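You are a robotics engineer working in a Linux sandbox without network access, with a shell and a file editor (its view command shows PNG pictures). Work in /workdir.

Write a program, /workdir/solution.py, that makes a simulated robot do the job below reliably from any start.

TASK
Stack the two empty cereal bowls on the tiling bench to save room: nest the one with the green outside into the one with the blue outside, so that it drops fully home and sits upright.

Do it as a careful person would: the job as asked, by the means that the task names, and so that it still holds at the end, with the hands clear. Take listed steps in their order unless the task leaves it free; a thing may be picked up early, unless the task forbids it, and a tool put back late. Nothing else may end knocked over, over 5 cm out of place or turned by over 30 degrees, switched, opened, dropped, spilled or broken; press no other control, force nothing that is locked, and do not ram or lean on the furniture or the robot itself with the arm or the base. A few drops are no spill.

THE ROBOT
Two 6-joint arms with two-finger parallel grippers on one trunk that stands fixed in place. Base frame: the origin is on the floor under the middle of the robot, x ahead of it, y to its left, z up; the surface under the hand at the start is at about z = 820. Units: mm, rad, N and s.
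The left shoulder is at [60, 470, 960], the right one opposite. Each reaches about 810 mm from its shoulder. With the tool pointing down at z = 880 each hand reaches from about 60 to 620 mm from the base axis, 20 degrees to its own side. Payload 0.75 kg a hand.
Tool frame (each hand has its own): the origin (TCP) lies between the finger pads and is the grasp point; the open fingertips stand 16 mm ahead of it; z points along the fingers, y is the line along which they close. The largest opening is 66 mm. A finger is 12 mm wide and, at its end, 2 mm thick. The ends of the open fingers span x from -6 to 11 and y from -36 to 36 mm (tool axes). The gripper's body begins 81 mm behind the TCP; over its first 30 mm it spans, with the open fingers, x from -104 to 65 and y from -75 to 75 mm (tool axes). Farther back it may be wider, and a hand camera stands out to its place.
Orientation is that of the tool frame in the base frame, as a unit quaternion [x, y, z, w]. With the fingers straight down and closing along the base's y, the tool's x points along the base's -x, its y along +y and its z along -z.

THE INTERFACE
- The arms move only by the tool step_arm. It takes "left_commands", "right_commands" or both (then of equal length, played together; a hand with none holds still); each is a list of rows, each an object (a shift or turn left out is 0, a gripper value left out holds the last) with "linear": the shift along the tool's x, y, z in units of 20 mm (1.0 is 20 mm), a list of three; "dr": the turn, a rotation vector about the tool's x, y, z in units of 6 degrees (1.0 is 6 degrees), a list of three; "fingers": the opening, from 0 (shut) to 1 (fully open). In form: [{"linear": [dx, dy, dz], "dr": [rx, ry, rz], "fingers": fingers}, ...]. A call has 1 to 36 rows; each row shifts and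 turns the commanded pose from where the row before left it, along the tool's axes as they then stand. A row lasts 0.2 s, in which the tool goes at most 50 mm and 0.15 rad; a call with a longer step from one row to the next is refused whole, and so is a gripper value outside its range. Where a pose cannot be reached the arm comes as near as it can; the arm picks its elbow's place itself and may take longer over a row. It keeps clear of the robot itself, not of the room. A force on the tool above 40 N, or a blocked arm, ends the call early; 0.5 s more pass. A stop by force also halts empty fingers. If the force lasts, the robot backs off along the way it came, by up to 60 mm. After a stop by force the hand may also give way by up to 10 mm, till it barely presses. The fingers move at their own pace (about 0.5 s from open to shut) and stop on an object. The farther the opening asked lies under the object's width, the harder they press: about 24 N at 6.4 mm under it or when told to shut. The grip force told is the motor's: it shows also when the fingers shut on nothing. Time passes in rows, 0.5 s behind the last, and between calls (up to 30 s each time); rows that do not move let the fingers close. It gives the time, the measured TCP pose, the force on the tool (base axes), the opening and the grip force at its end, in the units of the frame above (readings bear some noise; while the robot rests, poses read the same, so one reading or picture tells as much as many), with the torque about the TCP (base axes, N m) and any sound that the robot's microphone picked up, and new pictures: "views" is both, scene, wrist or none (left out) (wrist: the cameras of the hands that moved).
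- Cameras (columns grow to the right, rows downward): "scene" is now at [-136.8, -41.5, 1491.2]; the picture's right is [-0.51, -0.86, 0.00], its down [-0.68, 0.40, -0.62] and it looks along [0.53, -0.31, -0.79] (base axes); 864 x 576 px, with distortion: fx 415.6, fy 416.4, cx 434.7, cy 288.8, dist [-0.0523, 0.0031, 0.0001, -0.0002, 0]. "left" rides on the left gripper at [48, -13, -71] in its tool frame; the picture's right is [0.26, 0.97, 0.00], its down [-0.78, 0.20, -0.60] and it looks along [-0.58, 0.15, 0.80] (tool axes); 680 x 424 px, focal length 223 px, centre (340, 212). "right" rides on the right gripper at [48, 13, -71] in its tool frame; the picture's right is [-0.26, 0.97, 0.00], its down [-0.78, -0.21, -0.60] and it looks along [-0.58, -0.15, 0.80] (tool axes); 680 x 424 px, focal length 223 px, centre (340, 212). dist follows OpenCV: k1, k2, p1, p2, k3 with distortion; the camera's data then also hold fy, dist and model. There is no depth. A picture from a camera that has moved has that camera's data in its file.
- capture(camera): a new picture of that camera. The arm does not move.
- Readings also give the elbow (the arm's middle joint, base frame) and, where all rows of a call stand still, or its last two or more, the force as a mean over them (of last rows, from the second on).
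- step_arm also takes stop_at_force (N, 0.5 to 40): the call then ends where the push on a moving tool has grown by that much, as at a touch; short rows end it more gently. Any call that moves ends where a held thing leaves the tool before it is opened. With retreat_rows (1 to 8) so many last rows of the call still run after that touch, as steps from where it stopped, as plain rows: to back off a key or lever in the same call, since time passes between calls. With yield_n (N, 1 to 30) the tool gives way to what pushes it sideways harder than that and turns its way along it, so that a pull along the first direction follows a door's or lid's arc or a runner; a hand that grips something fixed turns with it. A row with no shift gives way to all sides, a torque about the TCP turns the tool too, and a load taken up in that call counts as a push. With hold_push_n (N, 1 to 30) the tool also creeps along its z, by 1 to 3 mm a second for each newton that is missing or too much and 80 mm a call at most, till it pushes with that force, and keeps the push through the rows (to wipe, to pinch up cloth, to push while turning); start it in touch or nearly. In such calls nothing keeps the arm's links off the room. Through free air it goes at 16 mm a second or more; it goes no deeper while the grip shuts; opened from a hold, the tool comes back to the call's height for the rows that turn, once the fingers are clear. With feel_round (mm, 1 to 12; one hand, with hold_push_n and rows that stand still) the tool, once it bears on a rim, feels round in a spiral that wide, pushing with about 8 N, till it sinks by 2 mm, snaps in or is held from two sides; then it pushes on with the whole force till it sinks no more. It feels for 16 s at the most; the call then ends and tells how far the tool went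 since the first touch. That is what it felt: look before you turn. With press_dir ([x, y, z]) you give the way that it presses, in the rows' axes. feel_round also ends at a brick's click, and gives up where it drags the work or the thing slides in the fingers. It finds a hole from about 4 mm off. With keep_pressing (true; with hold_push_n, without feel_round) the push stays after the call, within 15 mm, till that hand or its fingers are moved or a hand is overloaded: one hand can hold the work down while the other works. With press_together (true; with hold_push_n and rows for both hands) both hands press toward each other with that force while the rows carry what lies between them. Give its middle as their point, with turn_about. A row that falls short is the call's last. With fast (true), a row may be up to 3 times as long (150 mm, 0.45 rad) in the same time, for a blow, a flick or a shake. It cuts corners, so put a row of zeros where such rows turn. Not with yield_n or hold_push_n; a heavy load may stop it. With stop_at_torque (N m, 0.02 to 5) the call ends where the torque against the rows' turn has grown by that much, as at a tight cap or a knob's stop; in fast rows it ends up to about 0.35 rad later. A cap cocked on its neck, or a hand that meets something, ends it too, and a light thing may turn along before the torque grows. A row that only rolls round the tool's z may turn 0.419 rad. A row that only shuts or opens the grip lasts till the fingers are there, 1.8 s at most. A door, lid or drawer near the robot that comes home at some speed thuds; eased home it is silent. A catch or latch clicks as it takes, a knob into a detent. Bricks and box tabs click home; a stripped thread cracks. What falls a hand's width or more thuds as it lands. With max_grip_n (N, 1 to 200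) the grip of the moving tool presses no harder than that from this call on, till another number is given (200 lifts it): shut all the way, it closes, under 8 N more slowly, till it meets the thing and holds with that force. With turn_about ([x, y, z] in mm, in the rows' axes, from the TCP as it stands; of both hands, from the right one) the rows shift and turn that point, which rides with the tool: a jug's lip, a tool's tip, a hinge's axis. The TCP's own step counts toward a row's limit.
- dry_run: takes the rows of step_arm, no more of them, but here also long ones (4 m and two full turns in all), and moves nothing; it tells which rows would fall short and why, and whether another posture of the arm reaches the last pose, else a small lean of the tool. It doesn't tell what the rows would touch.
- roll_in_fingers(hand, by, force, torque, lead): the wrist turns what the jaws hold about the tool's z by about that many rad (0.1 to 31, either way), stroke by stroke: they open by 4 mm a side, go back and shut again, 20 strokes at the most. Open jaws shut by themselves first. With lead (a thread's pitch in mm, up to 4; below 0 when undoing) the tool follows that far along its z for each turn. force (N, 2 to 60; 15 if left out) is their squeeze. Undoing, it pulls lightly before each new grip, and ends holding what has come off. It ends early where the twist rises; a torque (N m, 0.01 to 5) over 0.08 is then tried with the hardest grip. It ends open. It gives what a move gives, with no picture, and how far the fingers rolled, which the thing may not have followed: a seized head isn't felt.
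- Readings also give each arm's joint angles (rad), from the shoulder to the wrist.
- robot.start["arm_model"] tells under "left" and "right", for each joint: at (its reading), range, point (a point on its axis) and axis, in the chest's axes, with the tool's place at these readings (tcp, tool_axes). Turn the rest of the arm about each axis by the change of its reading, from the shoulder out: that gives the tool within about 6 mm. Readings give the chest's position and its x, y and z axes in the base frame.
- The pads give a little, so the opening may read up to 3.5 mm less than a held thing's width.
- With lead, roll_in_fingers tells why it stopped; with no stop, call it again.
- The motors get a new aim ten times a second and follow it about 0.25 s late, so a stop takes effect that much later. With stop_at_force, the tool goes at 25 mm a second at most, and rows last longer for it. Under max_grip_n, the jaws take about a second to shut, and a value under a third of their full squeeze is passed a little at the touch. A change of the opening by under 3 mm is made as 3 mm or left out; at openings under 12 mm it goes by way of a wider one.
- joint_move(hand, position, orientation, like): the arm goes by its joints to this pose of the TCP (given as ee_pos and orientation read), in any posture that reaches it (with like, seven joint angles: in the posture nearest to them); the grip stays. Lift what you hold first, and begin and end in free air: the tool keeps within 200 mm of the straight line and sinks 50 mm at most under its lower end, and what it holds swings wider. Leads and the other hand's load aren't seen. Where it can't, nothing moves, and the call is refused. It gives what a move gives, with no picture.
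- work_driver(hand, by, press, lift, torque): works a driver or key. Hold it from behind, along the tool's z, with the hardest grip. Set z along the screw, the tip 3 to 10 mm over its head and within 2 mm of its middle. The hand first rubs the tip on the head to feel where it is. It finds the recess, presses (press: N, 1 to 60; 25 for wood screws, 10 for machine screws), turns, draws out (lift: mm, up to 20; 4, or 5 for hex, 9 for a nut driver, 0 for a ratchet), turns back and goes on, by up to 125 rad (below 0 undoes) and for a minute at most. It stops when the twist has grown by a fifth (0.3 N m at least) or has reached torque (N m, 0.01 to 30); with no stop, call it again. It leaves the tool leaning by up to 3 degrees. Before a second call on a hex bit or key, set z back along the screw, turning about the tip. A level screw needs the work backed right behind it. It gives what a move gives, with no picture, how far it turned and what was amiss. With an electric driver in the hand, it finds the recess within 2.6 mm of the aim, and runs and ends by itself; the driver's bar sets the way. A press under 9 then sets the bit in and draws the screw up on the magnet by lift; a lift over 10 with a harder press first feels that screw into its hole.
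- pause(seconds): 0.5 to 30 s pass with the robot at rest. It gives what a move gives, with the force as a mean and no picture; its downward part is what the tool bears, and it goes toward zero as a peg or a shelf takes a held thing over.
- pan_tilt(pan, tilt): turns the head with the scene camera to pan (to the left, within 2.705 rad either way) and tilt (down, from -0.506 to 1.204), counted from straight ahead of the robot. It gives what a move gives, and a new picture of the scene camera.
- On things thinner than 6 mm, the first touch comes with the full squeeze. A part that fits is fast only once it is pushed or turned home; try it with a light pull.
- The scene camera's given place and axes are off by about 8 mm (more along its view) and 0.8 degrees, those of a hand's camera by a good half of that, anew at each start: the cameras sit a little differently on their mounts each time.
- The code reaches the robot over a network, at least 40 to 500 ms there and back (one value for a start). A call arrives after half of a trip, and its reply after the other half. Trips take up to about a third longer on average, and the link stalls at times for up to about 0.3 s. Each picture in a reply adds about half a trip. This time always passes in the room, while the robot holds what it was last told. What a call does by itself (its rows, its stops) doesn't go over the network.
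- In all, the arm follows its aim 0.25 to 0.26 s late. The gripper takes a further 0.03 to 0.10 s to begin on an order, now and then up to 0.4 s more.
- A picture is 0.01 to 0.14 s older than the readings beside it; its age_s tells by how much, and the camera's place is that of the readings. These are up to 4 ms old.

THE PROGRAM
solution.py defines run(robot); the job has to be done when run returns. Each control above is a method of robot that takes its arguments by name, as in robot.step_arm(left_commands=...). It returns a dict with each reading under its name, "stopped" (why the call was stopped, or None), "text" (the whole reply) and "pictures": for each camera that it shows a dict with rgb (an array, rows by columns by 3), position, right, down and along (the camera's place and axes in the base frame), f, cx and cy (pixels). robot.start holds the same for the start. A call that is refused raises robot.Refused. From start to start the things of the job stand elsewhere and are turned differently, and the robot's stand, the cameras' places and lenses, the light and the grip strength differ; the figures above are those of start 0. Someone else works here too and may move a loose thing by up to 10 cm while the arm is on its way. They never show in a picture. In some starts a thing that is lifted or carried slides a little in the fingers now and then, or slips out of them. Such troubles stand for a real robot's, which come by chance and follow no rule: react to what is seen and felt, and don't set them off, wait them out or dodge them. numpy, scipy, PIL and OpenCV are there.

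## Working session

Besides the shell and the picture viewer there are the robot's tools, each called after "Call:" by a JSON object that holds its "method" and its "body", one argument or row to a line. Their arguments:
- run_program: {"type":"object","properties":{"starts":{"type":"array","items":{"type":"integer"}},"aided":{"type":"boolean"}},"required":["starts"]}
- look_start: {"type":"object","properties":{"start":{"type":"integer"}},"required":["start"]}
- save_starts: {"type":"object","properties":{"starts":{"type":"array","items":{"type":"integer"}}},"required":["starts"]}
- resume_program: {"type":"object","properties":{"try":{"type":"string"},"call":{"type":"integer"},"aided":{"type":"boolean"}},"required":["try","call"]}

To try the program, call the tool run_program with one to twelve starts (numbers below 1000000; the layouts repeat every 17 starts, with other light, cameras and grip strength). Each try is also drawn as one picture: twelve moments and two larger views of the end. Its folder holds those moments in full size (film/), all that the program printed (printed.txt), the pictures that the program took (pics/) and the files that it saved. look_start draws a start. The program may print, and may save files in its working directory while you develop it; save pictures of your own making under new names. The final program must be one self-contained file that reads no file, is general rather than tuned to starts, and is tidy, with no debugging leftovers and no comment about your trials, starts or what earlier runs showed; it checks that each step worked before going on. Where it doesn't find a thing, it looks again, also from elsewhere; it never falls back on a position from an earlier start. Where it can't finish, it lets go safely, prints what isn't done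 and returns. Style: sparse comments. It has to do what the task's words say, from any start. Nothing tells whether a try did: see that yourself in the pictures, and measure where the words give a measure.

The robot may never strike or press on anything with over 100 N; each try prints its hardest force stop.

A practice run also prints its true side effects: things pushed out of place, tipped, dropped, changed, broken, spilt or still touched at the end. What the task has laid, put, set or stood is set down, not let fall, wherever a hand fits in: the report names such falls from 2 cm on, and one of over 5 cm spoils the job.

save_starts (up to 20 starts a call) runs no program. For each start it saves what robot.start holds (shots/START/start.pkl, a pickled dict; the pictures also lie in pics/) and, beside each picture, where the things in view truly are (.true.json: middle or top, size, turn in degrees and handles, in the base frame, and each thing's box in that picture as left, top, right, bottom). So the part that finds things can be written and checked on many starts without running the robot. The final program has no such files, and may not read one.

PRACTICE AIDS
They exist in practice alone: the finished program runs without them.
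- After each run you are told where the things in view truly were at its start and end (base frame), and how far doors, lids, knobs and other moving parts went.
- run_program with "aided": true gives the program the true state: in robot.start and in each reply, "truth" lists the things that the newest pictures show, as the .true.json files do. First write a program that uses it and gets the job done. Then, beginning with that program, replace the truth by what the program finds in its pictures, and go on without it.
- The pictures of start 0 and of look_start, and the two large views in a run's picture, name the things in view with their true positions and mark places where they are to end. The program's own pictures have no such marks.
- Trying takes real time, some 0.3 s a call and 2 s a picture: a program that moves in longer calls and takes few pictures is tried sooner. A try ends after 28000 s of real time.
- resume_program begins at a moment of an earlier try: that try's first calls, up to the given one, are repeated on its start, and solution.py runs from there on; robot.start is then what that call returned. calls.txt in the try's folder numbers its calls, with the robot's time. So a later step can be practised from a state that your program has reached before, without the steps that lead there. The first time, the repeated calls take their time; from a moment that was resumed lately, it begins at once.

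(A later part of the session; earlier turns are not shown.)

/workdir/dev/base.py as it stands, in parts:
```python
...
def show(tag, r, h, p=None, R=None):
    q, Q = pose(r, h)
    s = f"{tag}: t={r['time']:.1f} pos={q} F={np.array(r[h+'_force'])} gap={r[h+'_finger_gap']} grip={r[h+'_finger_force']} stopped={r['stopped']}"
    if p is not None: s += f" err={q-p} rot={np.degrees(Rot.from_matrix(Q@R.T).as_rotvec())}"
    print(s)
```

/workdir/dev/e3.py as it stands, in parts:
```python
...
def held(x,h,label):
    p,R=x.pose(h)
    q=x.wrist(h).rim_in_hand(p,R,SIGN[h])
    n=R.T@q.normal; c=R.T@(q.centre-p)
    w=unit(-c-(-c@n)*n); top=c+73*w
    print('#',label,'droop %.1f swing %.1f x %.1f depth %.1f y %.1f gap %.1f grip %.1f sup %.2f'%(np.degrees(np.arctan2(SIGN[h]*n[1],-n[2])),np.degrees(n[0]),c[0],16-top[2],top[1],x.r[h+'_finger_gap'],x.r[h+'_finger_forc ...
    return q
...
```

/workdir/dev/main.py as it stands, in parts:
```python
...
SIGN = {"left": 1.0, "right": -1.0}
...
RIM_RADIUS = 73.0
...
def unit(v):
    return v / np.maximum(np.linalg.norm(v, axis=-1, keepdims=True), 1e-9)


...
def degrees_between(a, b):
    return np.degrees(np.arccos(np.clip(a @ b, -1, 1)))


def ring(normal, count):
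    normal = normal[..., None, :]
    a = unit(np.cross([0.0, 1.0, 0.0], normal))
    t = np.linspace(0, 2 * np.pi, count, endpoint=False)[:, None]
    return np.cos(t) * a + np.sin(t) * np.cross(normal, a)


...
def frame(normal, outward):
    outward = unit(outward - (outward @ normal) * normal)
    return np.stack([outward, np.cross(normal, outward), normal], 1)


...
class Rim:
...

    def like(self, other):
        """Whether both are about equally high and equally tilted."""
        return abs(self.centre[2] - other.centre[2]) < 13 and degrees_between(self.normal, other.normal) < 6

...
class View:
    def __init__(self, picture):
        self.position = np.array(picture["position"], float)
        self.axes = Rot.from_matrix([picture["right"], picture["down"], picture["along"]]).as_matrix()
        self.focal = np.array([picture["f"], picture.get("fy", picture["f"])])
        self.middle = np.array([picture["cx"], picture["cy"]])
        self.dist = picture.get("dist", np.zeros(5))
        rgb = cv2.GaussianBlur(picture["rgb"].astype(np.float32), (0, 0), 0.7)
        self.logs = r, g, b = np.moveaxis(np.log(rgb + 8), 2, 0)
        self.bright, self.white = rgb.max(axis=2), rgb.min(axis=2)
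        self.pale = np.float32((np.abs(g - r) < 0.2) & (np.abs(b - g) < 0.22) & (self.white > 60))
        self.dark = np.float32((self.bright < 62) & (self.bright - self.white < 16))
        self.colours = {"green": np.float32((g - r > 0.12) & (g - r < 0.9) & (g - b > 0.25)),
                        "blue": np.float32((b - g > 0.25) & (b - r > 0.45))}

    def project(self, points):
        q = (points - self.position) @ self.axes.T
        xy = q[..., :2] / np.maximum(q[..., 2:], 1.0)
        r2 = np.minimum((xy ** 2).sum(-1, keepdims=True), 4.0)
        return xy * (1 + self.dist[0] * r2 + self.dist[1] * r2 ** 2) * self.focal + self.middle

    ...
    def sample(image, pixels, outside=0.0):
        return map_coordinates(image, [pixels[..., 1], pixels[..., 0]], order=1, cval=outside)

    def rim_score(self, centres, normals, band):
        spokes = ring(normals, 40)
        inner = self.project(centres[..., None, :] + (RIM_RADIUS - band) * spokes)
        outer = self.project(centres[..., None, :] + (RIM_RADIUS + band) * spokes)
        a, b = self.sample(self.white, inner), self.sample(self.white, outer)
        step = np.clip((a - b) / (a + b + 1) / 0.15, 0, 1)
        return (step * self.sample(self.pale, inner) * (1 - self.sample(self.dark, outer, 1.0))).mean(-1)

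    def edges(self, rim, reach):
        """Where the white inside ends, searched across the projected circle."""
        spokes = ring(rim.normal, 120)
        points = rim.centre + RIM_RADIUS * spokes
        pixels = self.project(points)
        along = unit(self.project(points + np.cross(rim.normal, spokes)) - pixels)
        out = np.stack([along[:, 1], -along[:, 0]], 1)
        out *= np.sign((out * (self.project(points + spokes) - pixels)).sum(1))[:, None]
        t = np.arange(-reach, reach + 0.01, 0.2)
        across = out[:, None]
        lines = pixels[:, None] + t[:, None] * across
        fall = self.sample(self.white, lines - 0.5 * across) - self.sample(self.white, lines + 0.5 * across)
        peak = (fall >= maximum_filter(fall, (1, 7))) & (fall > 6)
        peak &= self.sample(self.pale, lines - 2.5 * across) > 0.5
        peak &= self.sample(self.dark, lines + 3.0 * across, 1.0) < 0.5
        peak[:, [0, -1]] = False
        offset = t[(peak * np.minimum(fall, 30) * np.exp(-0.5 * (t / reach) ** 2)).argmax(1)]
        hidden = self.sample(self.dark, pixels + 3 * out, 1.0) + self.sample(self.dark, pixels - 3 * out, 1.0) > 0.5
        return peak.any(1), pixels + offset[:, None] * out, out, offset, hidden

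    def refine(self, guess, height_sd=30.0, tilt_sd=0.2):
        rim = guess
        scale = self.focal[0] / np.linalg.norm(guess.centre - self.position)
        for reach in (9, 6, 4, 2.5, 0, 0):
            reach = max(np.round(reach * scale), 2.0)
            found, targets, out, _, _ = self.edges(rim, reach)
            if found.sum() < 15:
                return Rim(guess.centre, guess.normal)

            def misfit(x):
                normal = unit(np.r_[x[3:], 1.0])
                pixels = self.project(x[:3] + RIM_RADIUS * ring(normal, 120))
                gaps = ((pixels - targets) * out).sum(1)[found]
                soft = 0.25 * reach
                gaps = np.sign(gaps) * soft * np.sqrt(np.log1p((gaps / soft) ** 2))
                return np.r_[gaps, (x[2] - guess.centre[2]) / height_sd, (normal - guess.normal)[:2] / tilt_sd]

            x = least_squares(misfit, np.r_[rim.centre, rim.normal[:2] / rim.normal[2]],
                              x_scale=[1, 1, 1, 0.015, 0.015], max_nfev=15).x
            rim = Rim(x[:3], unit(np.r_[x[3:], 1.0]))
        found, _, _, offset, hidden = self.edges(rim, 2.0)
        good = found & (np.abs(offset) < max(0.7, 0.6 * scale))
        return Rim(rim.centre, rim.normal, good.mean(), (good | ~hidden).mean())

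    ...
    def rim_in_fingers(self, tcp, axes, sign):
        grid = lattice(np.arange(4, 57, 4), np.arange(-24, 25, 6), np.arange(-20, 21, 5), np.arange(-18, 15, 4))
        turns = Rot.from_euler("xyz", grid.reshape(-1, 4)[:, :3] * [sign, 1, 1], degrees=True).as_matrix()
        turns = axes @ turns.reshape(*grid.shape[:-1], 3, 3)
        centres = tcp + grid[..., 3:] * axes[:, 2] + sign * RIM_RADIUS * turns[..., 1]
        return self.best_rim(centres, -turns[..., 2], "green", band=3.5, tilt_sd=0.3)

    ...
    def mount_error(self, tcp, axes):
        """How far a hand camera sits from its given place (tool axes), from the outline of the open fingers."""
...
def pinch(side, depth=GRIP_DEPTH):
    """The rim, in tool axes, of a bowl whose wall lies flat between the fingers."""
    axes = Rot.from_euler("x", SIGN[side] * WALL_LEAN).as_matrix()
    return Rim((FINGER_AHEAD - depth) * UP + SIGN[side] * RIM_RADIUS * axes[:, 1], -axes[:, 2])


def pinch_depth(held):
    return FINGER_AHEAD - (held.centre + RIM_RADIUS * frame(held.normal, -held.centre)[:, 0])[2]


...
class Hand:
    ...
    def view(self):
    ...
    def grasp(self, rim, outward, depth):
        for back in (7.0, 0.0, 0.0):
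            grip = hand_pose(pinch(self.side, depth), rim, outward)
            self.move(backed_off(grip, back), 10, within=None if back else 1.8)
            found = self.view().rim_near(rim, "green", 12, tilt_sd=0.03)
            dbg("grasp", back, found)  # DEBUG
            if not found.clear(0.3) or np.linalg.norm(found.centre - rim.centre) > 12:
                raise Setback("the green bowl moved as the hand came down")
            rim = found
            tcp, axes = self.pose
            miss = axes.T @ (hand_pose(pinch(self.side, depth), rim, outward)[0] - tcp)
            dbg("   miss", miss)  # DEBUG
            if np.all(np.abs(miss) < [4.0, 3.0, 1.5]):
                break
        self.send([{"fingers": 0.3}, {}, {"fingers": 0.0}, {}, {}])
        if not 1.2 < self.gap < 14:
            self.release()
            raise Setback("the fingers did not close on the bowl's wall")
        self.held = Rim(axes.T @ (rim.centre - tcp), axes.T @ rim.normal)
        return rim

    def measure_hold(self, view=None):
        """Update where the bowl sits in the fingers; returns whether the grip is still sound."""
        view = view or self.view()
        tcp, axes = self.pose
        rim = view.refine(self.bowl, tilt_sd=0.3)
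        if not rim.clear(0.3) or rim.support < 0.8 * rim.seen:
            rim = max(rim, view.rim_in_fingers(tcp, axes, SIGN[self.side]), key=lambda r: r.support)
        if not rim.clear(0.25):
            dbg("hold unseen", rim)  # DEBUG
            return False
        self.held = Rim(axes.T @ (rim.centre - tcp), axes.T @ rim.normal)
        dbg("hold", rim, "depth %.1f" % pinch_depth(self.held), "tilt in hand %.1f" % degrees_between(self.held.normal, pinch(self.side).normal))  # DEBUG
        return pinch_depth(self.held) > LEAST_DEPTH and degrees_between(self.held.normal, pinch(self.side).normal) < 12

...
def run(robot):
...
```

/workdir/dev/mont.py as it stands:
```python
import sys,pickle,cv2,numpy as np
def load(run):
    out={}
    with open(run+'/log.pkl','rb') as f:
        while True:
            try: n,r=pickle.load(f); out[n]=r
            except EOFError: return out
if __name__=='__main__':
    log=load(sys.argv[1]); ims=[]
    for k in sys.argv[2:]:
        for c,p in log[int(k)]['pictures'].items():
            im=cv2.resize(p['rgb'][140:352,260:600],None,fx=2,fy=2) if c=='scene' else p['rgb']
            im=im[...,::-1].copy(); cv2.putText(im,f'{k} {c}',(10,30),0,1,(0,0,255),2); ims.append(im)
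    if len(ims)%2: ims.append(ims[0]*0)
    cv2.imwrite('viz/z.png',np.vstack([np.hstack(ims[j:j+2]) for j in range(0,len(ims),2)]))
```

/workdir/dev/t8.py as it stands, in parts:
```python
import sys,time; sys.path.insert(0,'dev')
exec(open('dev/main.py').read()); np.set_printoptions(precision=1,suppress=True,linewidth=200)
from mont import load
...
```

View /workdir/runs/007_start2/film.png

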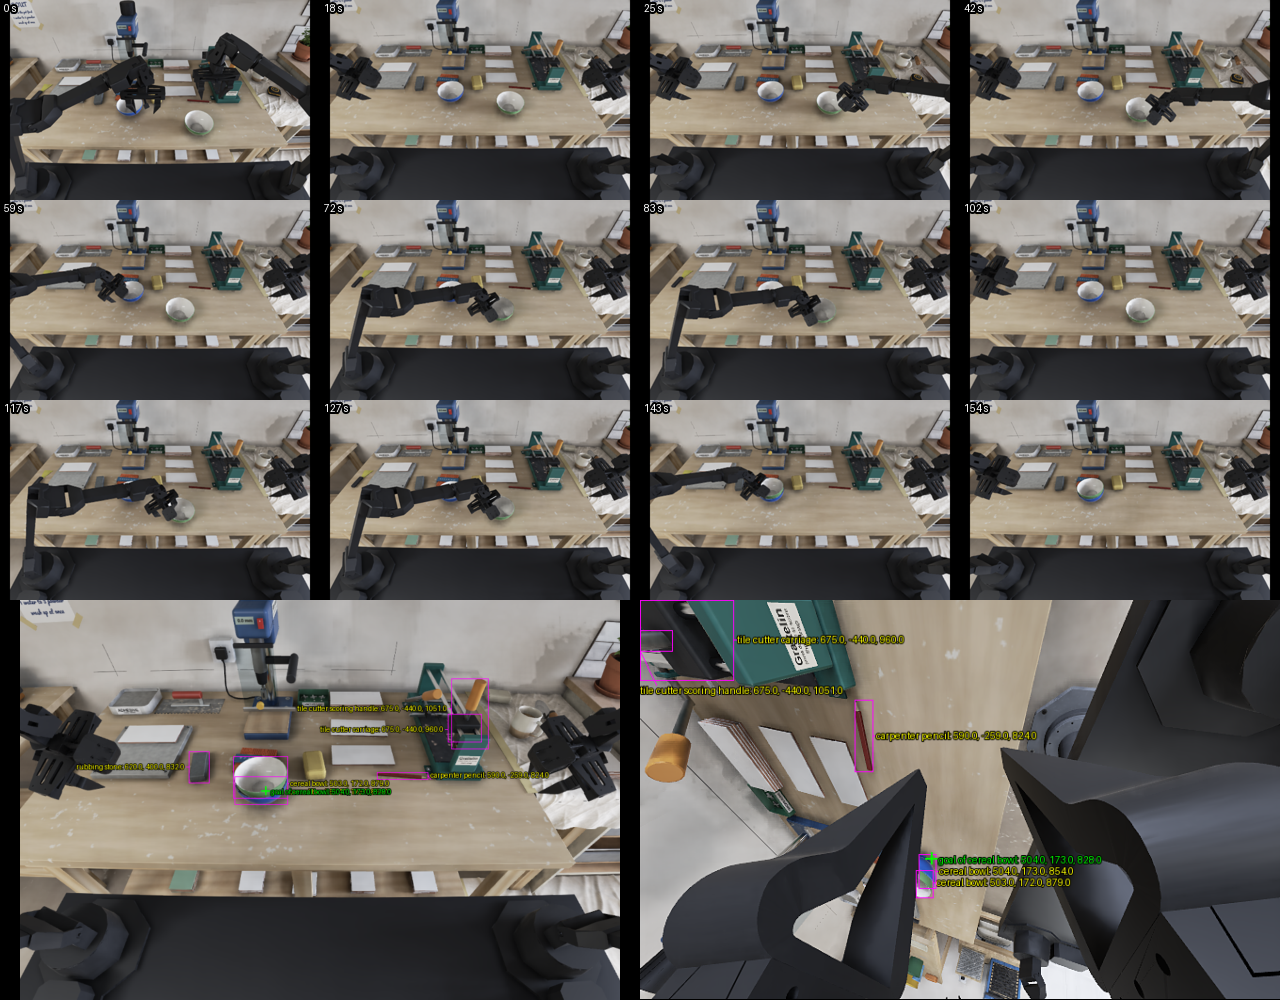

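```bash
cd /workdir; grep -n -B1 'hold unseen\|mount None\|sup=0.19' runs/007_start2/printed.txt | grep capture | cut -c1-120; python3 dev/mont.py runs/007_start0 35 38; cp viz/z.png viz/z0.png; python3 - <<'E'
import subprocess,re
L=open('/workdir/runs/007_start2/printed.txt').read().split('\n')
ns=[]
for i,l in enumerate(L):
    if 'mount None' in l or 'hold unseen' in l or 'sup=0.19' in l: ns.append(re.search(r'\[(\d+)\]',L[i-1]).group(1))
print(ns)
subprocess.run(['python3','dev/mont.py','runs/007_start2']+ns[:4],cwd='/workdir')
import cv2,numpy as np
cv2.imwrite('/workdir/viz/z.png',np.vstack([cv2.imread('/workdir/viz/z0.png'),cv2.imread('/workdir/viz/z.png')]))
E
```

```text
8-      [5] capture {'camera': 'right'} [([376.0, -203.0, 854.0], 0), ([504.0, 173.0, 854.0], 0)]
79-      [45] capture {'camera': 'scene'} [([371.0, -99.0, 854.0], 0), ([504.0, 173.0, 854.0], 0)]
91-      [52] capture {'camera': 'left'} [([376.0, -92.0, 869.0], 4), ([504.0, 173.0, 854.0], 0)]
94-      [53] capture {'camera': 'left'} [([376.0, -92.0, 869.0], 4), ([504.0, 173.0, 854.0], 0)]
106-      [59] capture {'camera': 'left'} [([367.0, -106.0, 855.0], 2), ([504.0, 173.0, 854.0], 0)]
110-      [61] capture {'camera': 'left'} [([366.0, -105.0, 855.0], 2), ([504.0, 173.0, 854.0], 0)]
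114-      [63] capture {'camera': 'left'} [([366.0, -103.0, 855.0], 2), ([504.0, 173.0, 854.0], 0)]
118-      [65] capture {'camera': 'left'} [([366.0, -102.0, 855.0], 1), ([504.0, 173.0, 854.0], 0)]
122-      [67] capture {'camera': 'left'} [([367.0, -102.0, 854.0], 1), ([504.0, 173.0, 854.0], 0)]
['5', '45', '52', '53', '59', '61', '63', '65', '67']
```

View /workdir/viz/z.png

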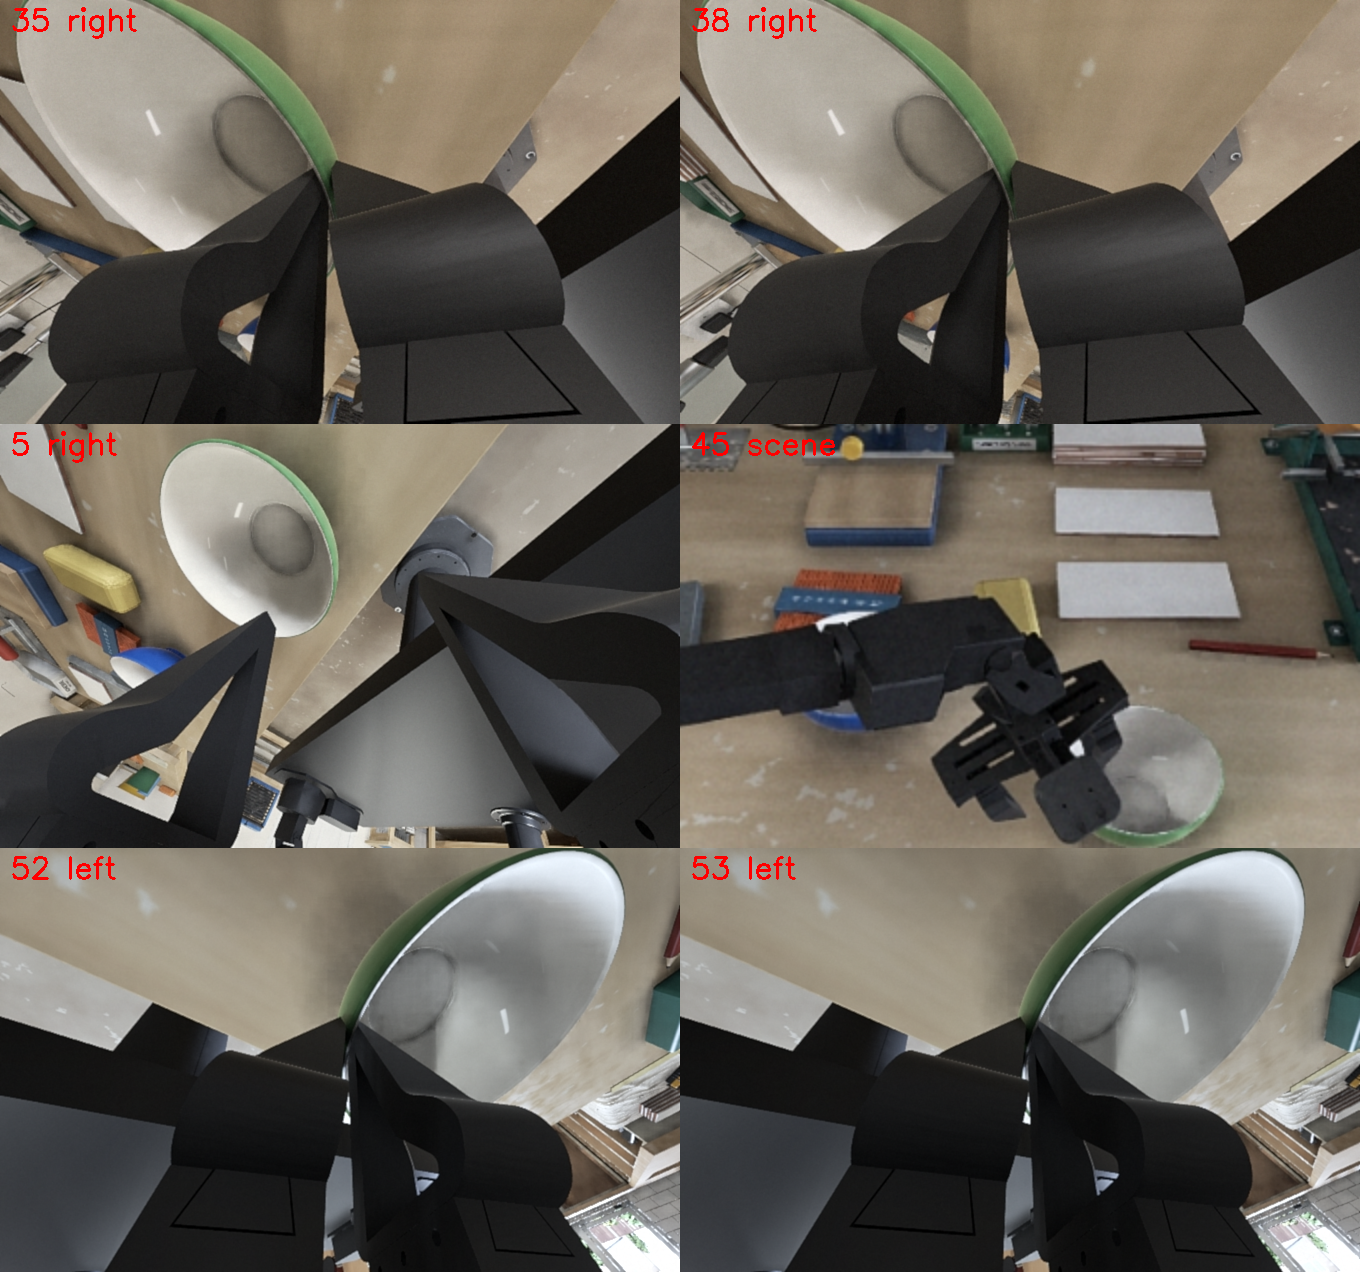

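```bash
cd /workdir; cp dev/main.py dev/main_v2.py; python3 - <<'E'
s=open('dev/main.py').read()
s=s.replace('''        self.bright, self.white = rgb.max(axis=2), rgb.min(axis=2)
        self.pale = np.float32((np.abs(g - r) < 0.2) & (np.abs(b - g) < 0.22) & (self.white > 60))
        self.dark = np.float32((self.bright < 62) & (self.bright - self.white < 16))
        self.colours = {"green": np.float32((g - r > 0.12) & (g - r < 0.9) & (g - b > 0.25)),
                        "blue": np.float32((b - g > 0.25) & (b - r > 0.45))}
''','''        self.bright, least = rgb.max(axis=2), rgb.min(axis=2)
        self.white = self.logs.min(0) - TINT * np.ptp(self.logs, axis=0)
        green = (g - r > 0.12) & (g - r < 0.9) & (g - b > 0.25)
        self.colours = {"green": np.float32(green), "blue": np.float32((b - g > 0.25) & (b - r > 0.45))}
        self.pale = np.float32((np.abs(g - r) < 0.2) & (np.abs(b - g) < 0.22) & (least > 50))
        self.dark = np.float32((self.bright < 62) & (self.bright - least < 16) & (g - np.maximum(r, b) < 0.12))
''')
s=s.replace('''        a, b = self.sample(self.white, inner), self.sample(self.white, outer)
        step = np.clip((a - b) / (a + b + 1) / 0.15, 0, 1)
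''','''        step = np.clip((self.sample(self.white, inner) - self.sample(self.white, outer)) / STEP, 0, 1)
''')
s=s.replace("(fall > 6)","(fall > FALL)").replace("np.minimum(fall, 30)","np.minimum(fall, CAP)")
s=s.replace("def dbg","TINT, STEP, FALL, CAP = 1.0, 0.45, 0.05, 0.25\n\n\ndef dbg")
s=s.replace('''    def refine(self, guess, height_sd=30.0, tilt_sd=0.2):
        rim = guess
        scale = self.focal[0] / np.linalg.norm(guess.centre - self.position)
        for reach in (9, 6, 4, 2.5, 0, 0):
''','''    def refine(self, guess, **priors):
        fits = [self.fit(guess, reaches, **priors) for reaches in ((9, 6, 4, 2.5, 0, 0), (3, 2, 0, 0))]
        return max(fits, key=lambda rim: rim.support)

    def fit(self, guess, reaches, height_sd=30.0, tilt_sd=0.2):
        rim = guess
        scale = self.focal[0] / np.linalg.norm(guess.centre - self.position)
        for reach in reaches:
''')
open('dev/main.py','w').write(s)
E
cat > dev/bench.py <<'E'
# offline replay of the in-hand / wrist fits from the logs
import sys,re,pickle,time; sys.path.insert(0,'dev')
src=open(sys.argv[1]).read(); exec(src); np.set_printoptions(precision=1,suppress=True,linewidth=200)
for a in sys.argv[2:]:
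    if '=' in a: exec(a)
dbg=lambda *a:None
from mont import load
def tool_from_cam(n,side):
    s=pickle.load(open(f'shots/{n}/start.pkl','rb')); v=View(s['pictures'][side])
    tcp=np.array(s[side+'_ee_pos']); ax=Rot.from_quat(s[side+'_orientation']).as_matrix()
    return v.axes@ax, ax.T@(v.position-tcp), v.mount_error(tcp,ax)
for run in [a for a in sys.argv[2:] if '=' not in a]:
    n=int(run.split('start')[1]); log=load(run); L=open(run+'/printed.txt').read().split('\n')
    cal={s:tool_from_cam(n,s) for s in SIGN}; print(run,[c[2] for c in cal.values()])
    out=[]
    for i,l in enumerate(L):
        if not l.startswith('hold'): continue
        k=int(re.search(r'\[(\d+)\]',L[i-1]).group(1)); side,p=next(iter(log[k]['pictures'].items()))
        v=View(p); A,c,m=cal[side]; ax=v.axes.T@A; tcp=v.position-ax@c; v.position=v.position+ax@m
        h=pinch(side); rim=v.refine(Rim(tcp+ax@h.centre,ax@h.normal),tilt_sd=.3); r2=v.rim_in_fingers(tcp,ax,SIGN[side])
        f=lambda r:'%.2f/%.2f d%4.1f t%4.1f'%(r.support,r.seen,pinch_depth(Rim(ax.T@(r.centre-tcp),ax.T@r.normal)),degrees_between(ax.T@r.normal,h.normal))
        print('  ',k,side[0],f(rim),'|',f(r2))
E
python3 dev/bench.py dev/main.py runs/007_start0 runs/007_start2 runs/007_start3
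```

```text
runs/007_start0 [array([-3.4, -5.3, -0.8]), array([-4.3,  2.3,  2.5])]
   35 r 0.47/0.47 d20.7 t 1.4 | 0.25/0.50 d22.7 t 4.1
   36 r 0.42/0.47 d20.7 t 1.4 | 0.24/0.47 d20.6 t 3.7
   38 r 0.50/0.50 d19.9 t 1.2 | 0.50/0.50 d19.9 t 1.2
   40 r 0.46/0.50 d20.3 t 1.2 | 0.46/0.50 d20.3 t 1.2
   42 r 0.46/0.49 d20.3 t 1.3 | 0.47/0.49 d20.3 t 1.3
   44 r 0.43/0.48 d21.1 t 1.5 | 0.44/0.48 d20.8 t 1.5
   68 r 0.47/0.55 d20.4 t 1.1 | 0.47/0.55 d20.3 t 1.1
   71 r 0.47/0.48 d20.3 t 1.3 | 0.47/0.48 d20.3 t 1.3
   75 r 0.52/0.54 d15.9 t 1.0 | 0.52/0.54 d15.9 t 1.0
   78 r 0.47/0.50 d14.9 t 0.9 | 0.47/0.51 d14.6 t 0.9
   80 r 0.49/0.53 d14.4 t 0.9 | 0.51/0.51 d16.8 t 0.8
   82 r 0.52/0.53 d16.5 t 0.8 | 0.51/0.52 d16.6 t 0.8
   84 r 0.49/0.51 d15.3 t 0.9 | 0.49/0.51 d15.2 t 0.9
runs/007_start2 [array([ 1.4, -2.4, -1.7]), array([ 0.9, -1.3,  1.1])]
   20 r 0.62/0.63 d20.5 t 0.4 | 0.62/0.63 d20.5 t 0.4
   23 r 0.63/0.64 d20.2 t 0.7 | 0.63/0.64 d20.2 t 0.7
   25 r 0.66/0.68 d20.4 t 0.6 | 0.66/0.68 d20.4 t 0.6
   27 r 0.67/0.67 d20.4 t 0.6 | 0.67/0.67 d20.4 t 0.6
   29 r 0.68/0.68 d20.4 t 0.6 | 0.68/0.68 d20.4 t 0.6
   52 l 0.23/0.55 d47.1 t 8.5 | 0.29/0.78 d-31.6 t26.4
   53 l 0.23/0.54 d48.4 t 8.7 | 0.25/0.53 d26.7 t12.6
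   55 l 0.40/0.57 d19.8 t 3.1 | 0.33/0.78 d-32.2 t26.4
   57 l 0.47/0.57 d19.1 t 2.8 | 0.28/0.80 d-31.9 t25.9
   59 l 0.38/0.56 d20.0 t 2.9 | 0.28/0.77 d-30.1 t25.4
   61 l 0.34/0.56 d23.7 t 3.8 | 0.25/0.50 d23.3 t10.7
   63 l 0.33/0.53 d25.7 t 4.3 | 0.33/0.53 d26.2 t 4.3
   65 l 0.28/0.53 d29.1 t 5.3 | 0.26/0.51 d22.3 t11.4
   67 l 0.28/0.51 d34.9 t 6.4 | 0.38/0.56 d18.8 t 2.8
   91 l 0.38/0.58 d16.6 t 1.0 | 0.41/0.59 d18.8 t 1.7
   94 l 0.47/0.57 d19.0 t 2.2 | 0.50/0.57 d22.1 t 2.8
   98 l 0.45/0.58 d19.2 t 2.1 | 0.45/0.58 d19.2 t 2.1
   101 l 0.53/0.59 d19.8 t 2.2 | 0.55/0.59 d19.3 t 2.1
   103 l 0.49/0.59 d19.1 t 2.0 | 0.50/0.60 d19.4 t 2.1
   105 l 0.47/0.59 d19.1 t 2.0 | 0.47/0.59 d19.1 t 2.0
   107 l 0.47/0.59 d19.1 t 2.0 | 0.48/0.60 d19.1 t 2.0
runs/007_start3 [array([ 2.1, -0.2, -4.4]), array([ 0.2, -0.3, -1.5])]
   20 l 0.59/0.67 d19.7 t 0.3 | 0.60/0.67 d19.9 t 0.3
   23 l 0.57/0.62 d19.8 t 0.7 | 0.57/0.62 d19.7 t 0.7
   27 l 0.38/0.64 d16.7 t 1.0 | 0.54/0.64 d16.5 t 1.5
   30 l 0.33/0.65 d19.6 t 2.5 | 0.50/0.64 d16.4 t 1.5
   32 l 0.57/0.64 d16.6 t 1.5 | 0.57/0.65 d16.6 t 1.5
   34 l 0.55/0.63 d16.7 t 1.5 | 0.56/0.64 d16.6 t 1.5
   36 l 0.53/0.62 d16.5 t 1.5 | 0.54/0.63 d16.5 t 1.5
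```

```bash
cd /workdir; cat > dev/show.py <<'E'
import sys,re,pickle,time; sys.path.insert(0,'dev')
src=open('dev/main.py').read(); exec(src); np.set_printoptions(precision=1,suppress=True,linewidth=200)
from mont import load
def tool_from_cam(n,side):
    s=pickle.load(open(f'shots/{n}/start.pkl','rb')); v=View(s['pictures'][side])
    tcp=np.array(s[side+'_ee_pos']); ax=Rot.from_quat(s[side+'_orientation']).as_matrix()
    return v.axes@ax, ax.T@(v.position-tcp), v.mount_error(tcp,ax)
rows=[]
for a in sys.argv[1:]:
    run,k=a.split(':'); n=int(run.split('start')[1]); log=load('runs/'+run); side,p=next(iter(log[int(k)]['pictures'].items()))
    v=View(p); A,c,m=tool_from_cam(n,side); ax=v.axes.T@A; tcp=v.position-ax@c; v.position=v.position+ax@m
    h=pinch(side); rim=v.refine(Rim(tcp+ax@h.centre,ax@h.normal),tilt_sd=.3)
    sl=np.s_[0:280,300:660] if side=='left' else np.s_[0:280,10:370]; x0=sl[1].start
    im=cv2.resize(p['rgb'][sl][...,::-1],None,fx=2,fy=2)
    w=cv2.cvtColor(cv2.resize(np.uint8(np.clip((v.white[sl]-3)*100,0,255)),None,fx=2,fy=2),cv2.COLOR_GRAY2BGR)
    w[cv2.resize(v.pale[sl],None,fx=2,fy=2)<.5,0]=0
    found,t,out,off,hid=v.edges(rim,3.)
    for q,f,tt in zip(v.project(rim.centre+RIM_RADIUS*ring(rim.normal,120)),found,t):
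        cv2.circle(im,tuple(np.int32((q-[x0,0])*2+.5)),1,(0,0,255),-1)
        if f: cv2.circle(im,tuple(np.int32((tt-[x0,0])*2+.5)),1,(255,255,0),-1)
    rows.append(np.hstack([im,w]))
cv2.imwrite('viz/z.png',np.vstack(rows))
E
python3 dev/show.py 007_start2:52 007_start3:30
```

```text
(no output)
```

View /workdir/viz/z.png

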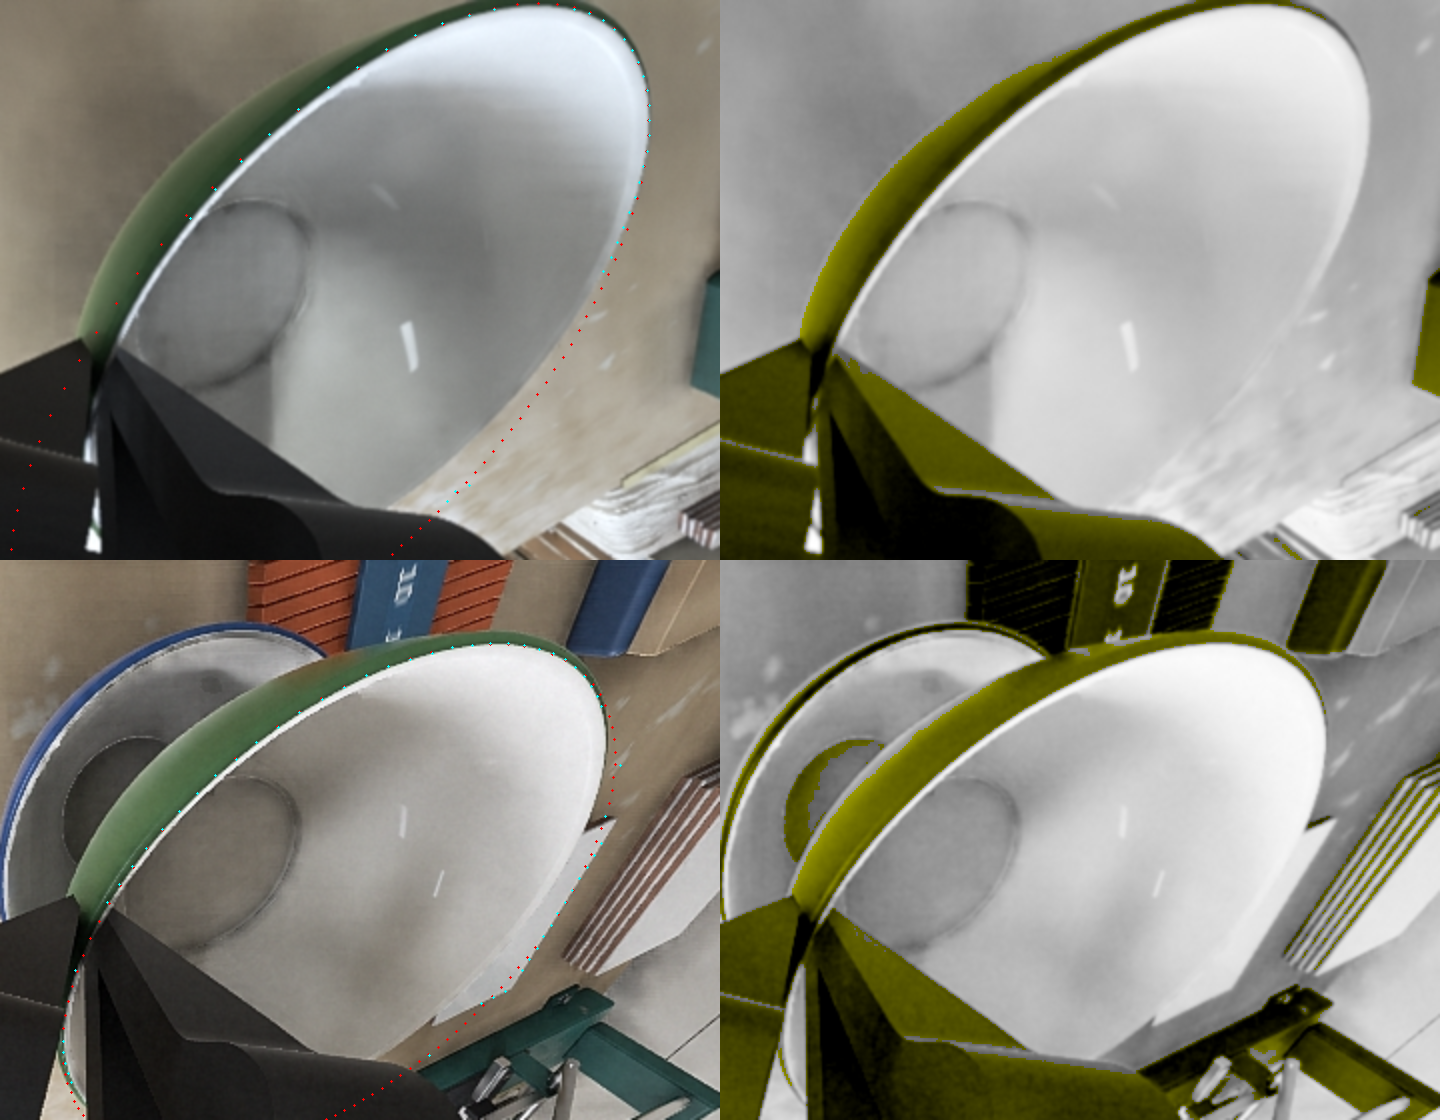

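```bash
cd /workdir; python3 - <<'E'
s=open('dev/main.py').read()
s=s.replace('''        self.white = self.logs.min(0) - TINT * np.ptp(self.logs, axis=0)
''','''        self.white, self.yellow = self.logs.min(0), (r + g) / 2 - b
''')
s=s.replace('''    def rim_score(self, centres, normals, band):
''','''    def fading(self, inner, outer):
        """How much less white the outer pixels are than the inner ones: darker, or more like the wood."""
        darker = self.sample(self.white, inner) - self.sample(self.white, outer)
        return np.maximum(darker, TINT * (self.sample(self.yellow, outer) - self.sample(self.yellow, inner)))

    def rim_score(self, centres, normals, band):
''')
s=s.replace("np.clip((self.sample(self.white, inner) - self.sample(self.white, outer)) / STEP, 0, 1)","np.clip(self.fading(inner, outer) / STEP, 0, 1)")
s=s.replace("fall = self.sample(self.white, lines - 0.5 * across) - self.sample(self.white, lines + 0.5 * across)","fall = self.fading(lines - 0.5 * across, lines + 0.5 * across)")
s=s.replace("TINT, STEP, FALL, CAP = 1.0, 0.45, 0.05, 0.25","TINT, STEP, FALL, CAP = 1.5, 0.3, 0.04, 0.2")
s=s.replace("def fit(self, guess, reaches, height_sd=30.0, tilt_sd=0.2):","def fit(self, guess, reaches, height_sd=30.0, tilt_sd=0.2, grip=None):")
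s=s.replace('''                return np.r_[gaps, (x[2] - guess.centre[2]) / height_sd, (normal - guess.normal)[:2] / tilt_sd]
''','''                priors = np.r_[(x[2] - guess.centre[2]) / height_sd, (normal - guess.normal)[:2] / tilt_sd]
                if grip:
                    priors = np.r_[priors, Rim(x[:3], normal).seen_from(grip).nearest[1] / GSD]
                return np.r_[gaps, priors]
''')
s=s.replace("TINT, STEP,","GSD = 0.7\nTINT, STEP,")
s=s.replace('''    def like(self, other):''','''    def seen_from(self, pose):
        tcp, axes = pose
        return Rim(axes.T @ (self.centre - tcp), axes.T @ self.normal)

    @property
    def nearest(self):
        """The rim's point nearest to the origin; in tool axes, the one between the fingers."""
        return self.centre - RIM_RADIUS * unit(self.centre - (self.centre @ self.normal) * self.normal)

    def like(self, other):''')
s=s.replace('''"green", band=3.5, tilt_sd=0.3)''','''"green", band=3.5, tilt_sd=0.3, grip=(tcp, axes))''')
s=s.replace("rim = view.refine(self.bowl, tilt_sd=0.3)","rim = view.refine(self.bowl, tilt_sd=0.3, grip=(tcp, axes))")
s=s.replace("(held.centre + RIM_RADIUS * frame(held.normal, -held.centre)[:, 0])[2]","held.nearest[2]")
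s=s.replace("Rim(axes.T @ (rim.centre - tcp), axes.T @ rim.normal)","rim.seen_from((tcp, axes))")
open('dev/main.py','w').write(s)
for f in ('dev/bench.py','dev/show.py'):
    t=open(f).read().replace("tilt_sd=.3)","tilt_sd=.3,grip=(tcp,ax))").replace("t%4.1f'%(","t%4.1f y%4.1f'%(").replace("h.normal))\n        print","h.normal),r.seen_from((tcp,ax)).nearest[1])\n        print")
    open(f,'w').write(t)
E
python3 dev/bench.py dev/main.py runs/007_start0 runs/007_start2 runs/007_start3
```

```text
runs/007_start0 [array([-3.4, -5.3, -0.8]), array([-4.3,  2.3,  2.5])]
   35 r 0.47/0.48 d20.6 t 1.4 y 0.6 | 0.47/0.48 d20.5 t 1.4 y 0.6
   36 r 0.47/0.48 d20.6 t 1.4 y 0.6 | 0.26/0.48 d20.6 t 3.8 y 0.2
   38 r 0.50/0.50 d19.8 t 1.2 y 0.4 | 0.50/0.50 d19.7 t 1.2 y 0.5
   40 r 0.48/0.50 d20.1 t 1.2 y 0.4 | 0.47/0.49 d20.1 t 1.2 y 0.5
   42 r 0.47/0.49 d20.0 t 1.3 y 0.4 | 0.47/0.49 d20.1 t 1.3 y 0.4
   44 r 0.46/0.47 d20.6 t 1.5 y 0.5 | 0.46/0.47 d20.6 t 1.5 y 0.5
   68 r 0.47/0.53 d20.1 t 1.1 y 0.6 | 0.48/0.54 d20.1 t 1.1 y 0.6
   71 r 0.47/0.49 d19.4 t 1.3 y 0.2 | 0.47/0.49 d19.4 t 1.3 y 0.2
   75 r 0.53/0.54 d15.4 t 0.9 y 0.1 | 0.53/0.54 d15.4 t 1.0 y 0.1
   78 r 0.49/0.50 d14.7 t 0.9 y-0.1 | 0.49/0.51 d15.5 t 0.8 y 0.2
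   80 r 0.49/0.51 d14.7 t 0.9 y-0.2 | 0.51/0.52 d15.1 t 0.9 y 0.0
   82 r 0.52/0.53 d14.8 t 0.9 y-0.1 | 0.52/0.53 d14.8 t 0.9 y-0.1
   84 r 0.49/0.50 d15.1 t 0.9 y 0.1 | 0.49/0.50 d14.2 t 1.0 y-0.3
runs/007_start2 [array([ 1.4, -2.4, -1.7]), array([ 0.9, -1.3,  1.1])]
   20 r 0.62/0.63 d20.6 t 0.5 y 0.2 | 0.62/0.63 d20.6 t 0.5 y 0.2
   23 r 0.64/0.64 d20.2 t 0.7 y 0.3 | 0.64/0.64 d20.2 t 0.7 y 0.3
   25 r 0.66/0.67 d20.5 t 0.6 y 0.2 | 0.66/0.67 d20.5 t 0.6 y 0.2
   27 r 0.66/0.67 d20.4 t 0.6 y 0.2 | 0.66/0.67 d20.4 t 0.6 y 0.2
   29 r 0.67/0.67 d20.4 t 0.7 y 0.2 | 0.67/0.67 d20.4 t 0.7 y 0.2
   52 l 0.41/0.57 d18.0 t 2.6 y-0.5 | 0.41/0.57 d18.0 t 2.6 y-0.5
   53 l 0.38/0.57 d18.1 t 2.7 y-0.5 | 0.23/0.55 d25.6 t13.4 y-0.6
   55 l 0.39/0.57 d17.8 t 2.6 y-0.4 | 0.19/0.58 d27.9 t13.9 y-0.2
   57 l 0.48/0.57 d18.0 t 2.7 y-0.4 | 0.19/0.53 d34.1 t12.7 y 0.2
   59 l 0.38/0.55 d18.0 t 2.6 y-0.6 | 0.24/0.51 d20.8 t11.0 y-0.3
   61 l 0.36/0.56 d17.6 t 2.2 y-0.7 | 0.27/0.52 d20.5 t11.3 y-0.2
   63 l 0.35/0.56 d15.7 t 1.9 y-0.2 | 0.35/0.56 d16.4 t 2.1 y-0.4
   65 l 0.38/0.57 d17.7 t 2.4 y-0.5 | 0.38/0.57 d17.8 t 2.3 y-0.6
   67 l 0.38/0.57 d17.7 t 2.5 y-0.5 | 0.38/0.57 d17.8 t 2.5 y-0.5
   91 l 0.42/0.59 d18.6 t 1.7 y-0.6 | 0.42/0.59 d18.5 t 1.7 y-0.6
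   94 l 0.48/0.57 d18.9 t 2.2 y-0.4 | 0.50/0.57 d18.9 t 2.2 y-0.4
   98 l 0.36/0.58 d21.0 t 3.3 y-0.8 | 0.45/0.59 d19.2 t 2.1 y-0.6
   101 l 0.56/0.60 d19.3 t 2.2 y-0.6 | 0.56/0.60 d19.4 t 2.2 y-0.7
   103 l 0.49/0.59 d19.1 t 2.1 y-0.6 | 0.50/0.60 d19.0 t 2.1 y-0.6
   105 l 0.49/0.61 d18.8 t 2.0 y-0.6 | 0.47/0.59 d19.1 t 2.1 y-0.6
   107 l 0.49/0.61 d19.1 t 2.1 y-0.7 | 0.49/0.61 d18.9 t 2.0 y-0.6
runs/007_start3 [array([ 2.1, -0.2, -4.4]), array([ 0.2, -0.3, -1.5])]
   20 l 0.59/0.66 d19.6 t 0.3 y-0.7 | 0.59/0.66 d19.6 t 0.3 y-0.7
   23 l 0.57/0.62 d19.8 t 0.7 y-0.6 | 0.57/0.62 d19.7 t 0.7 y-0.6
   27 l 0.38/0.64 d16.6 t 1.0 y-0.6 | 0.56/0.64 d16.5 t 1.4 y-0.8
   30 l 0.38/0.64 d19.1 t 2.5 y-0.8 | 0.53/0.63 d16.5 t 1.6 y-0.8
   32 l 0.56/0.63 d16.6 t 1.4 y-0.8 | 0.56/0.63 d16.6 t 1.4 y-0.8
   34 l 0.55/0.63 d16.6 t 1.5 y-0.8 | 0.57/0.65 d16.6 t 1.5 y-0.8
   36 l 0.53/0.62 d16.5 t 1.5 y-0.8 | 0.54/0.63 d16.5 t 1.5 y-0.8
```

```bash
cd /workdir; python3 dev/show.py 007_start2:61 007_start2:98
```

```text
(no output)
```

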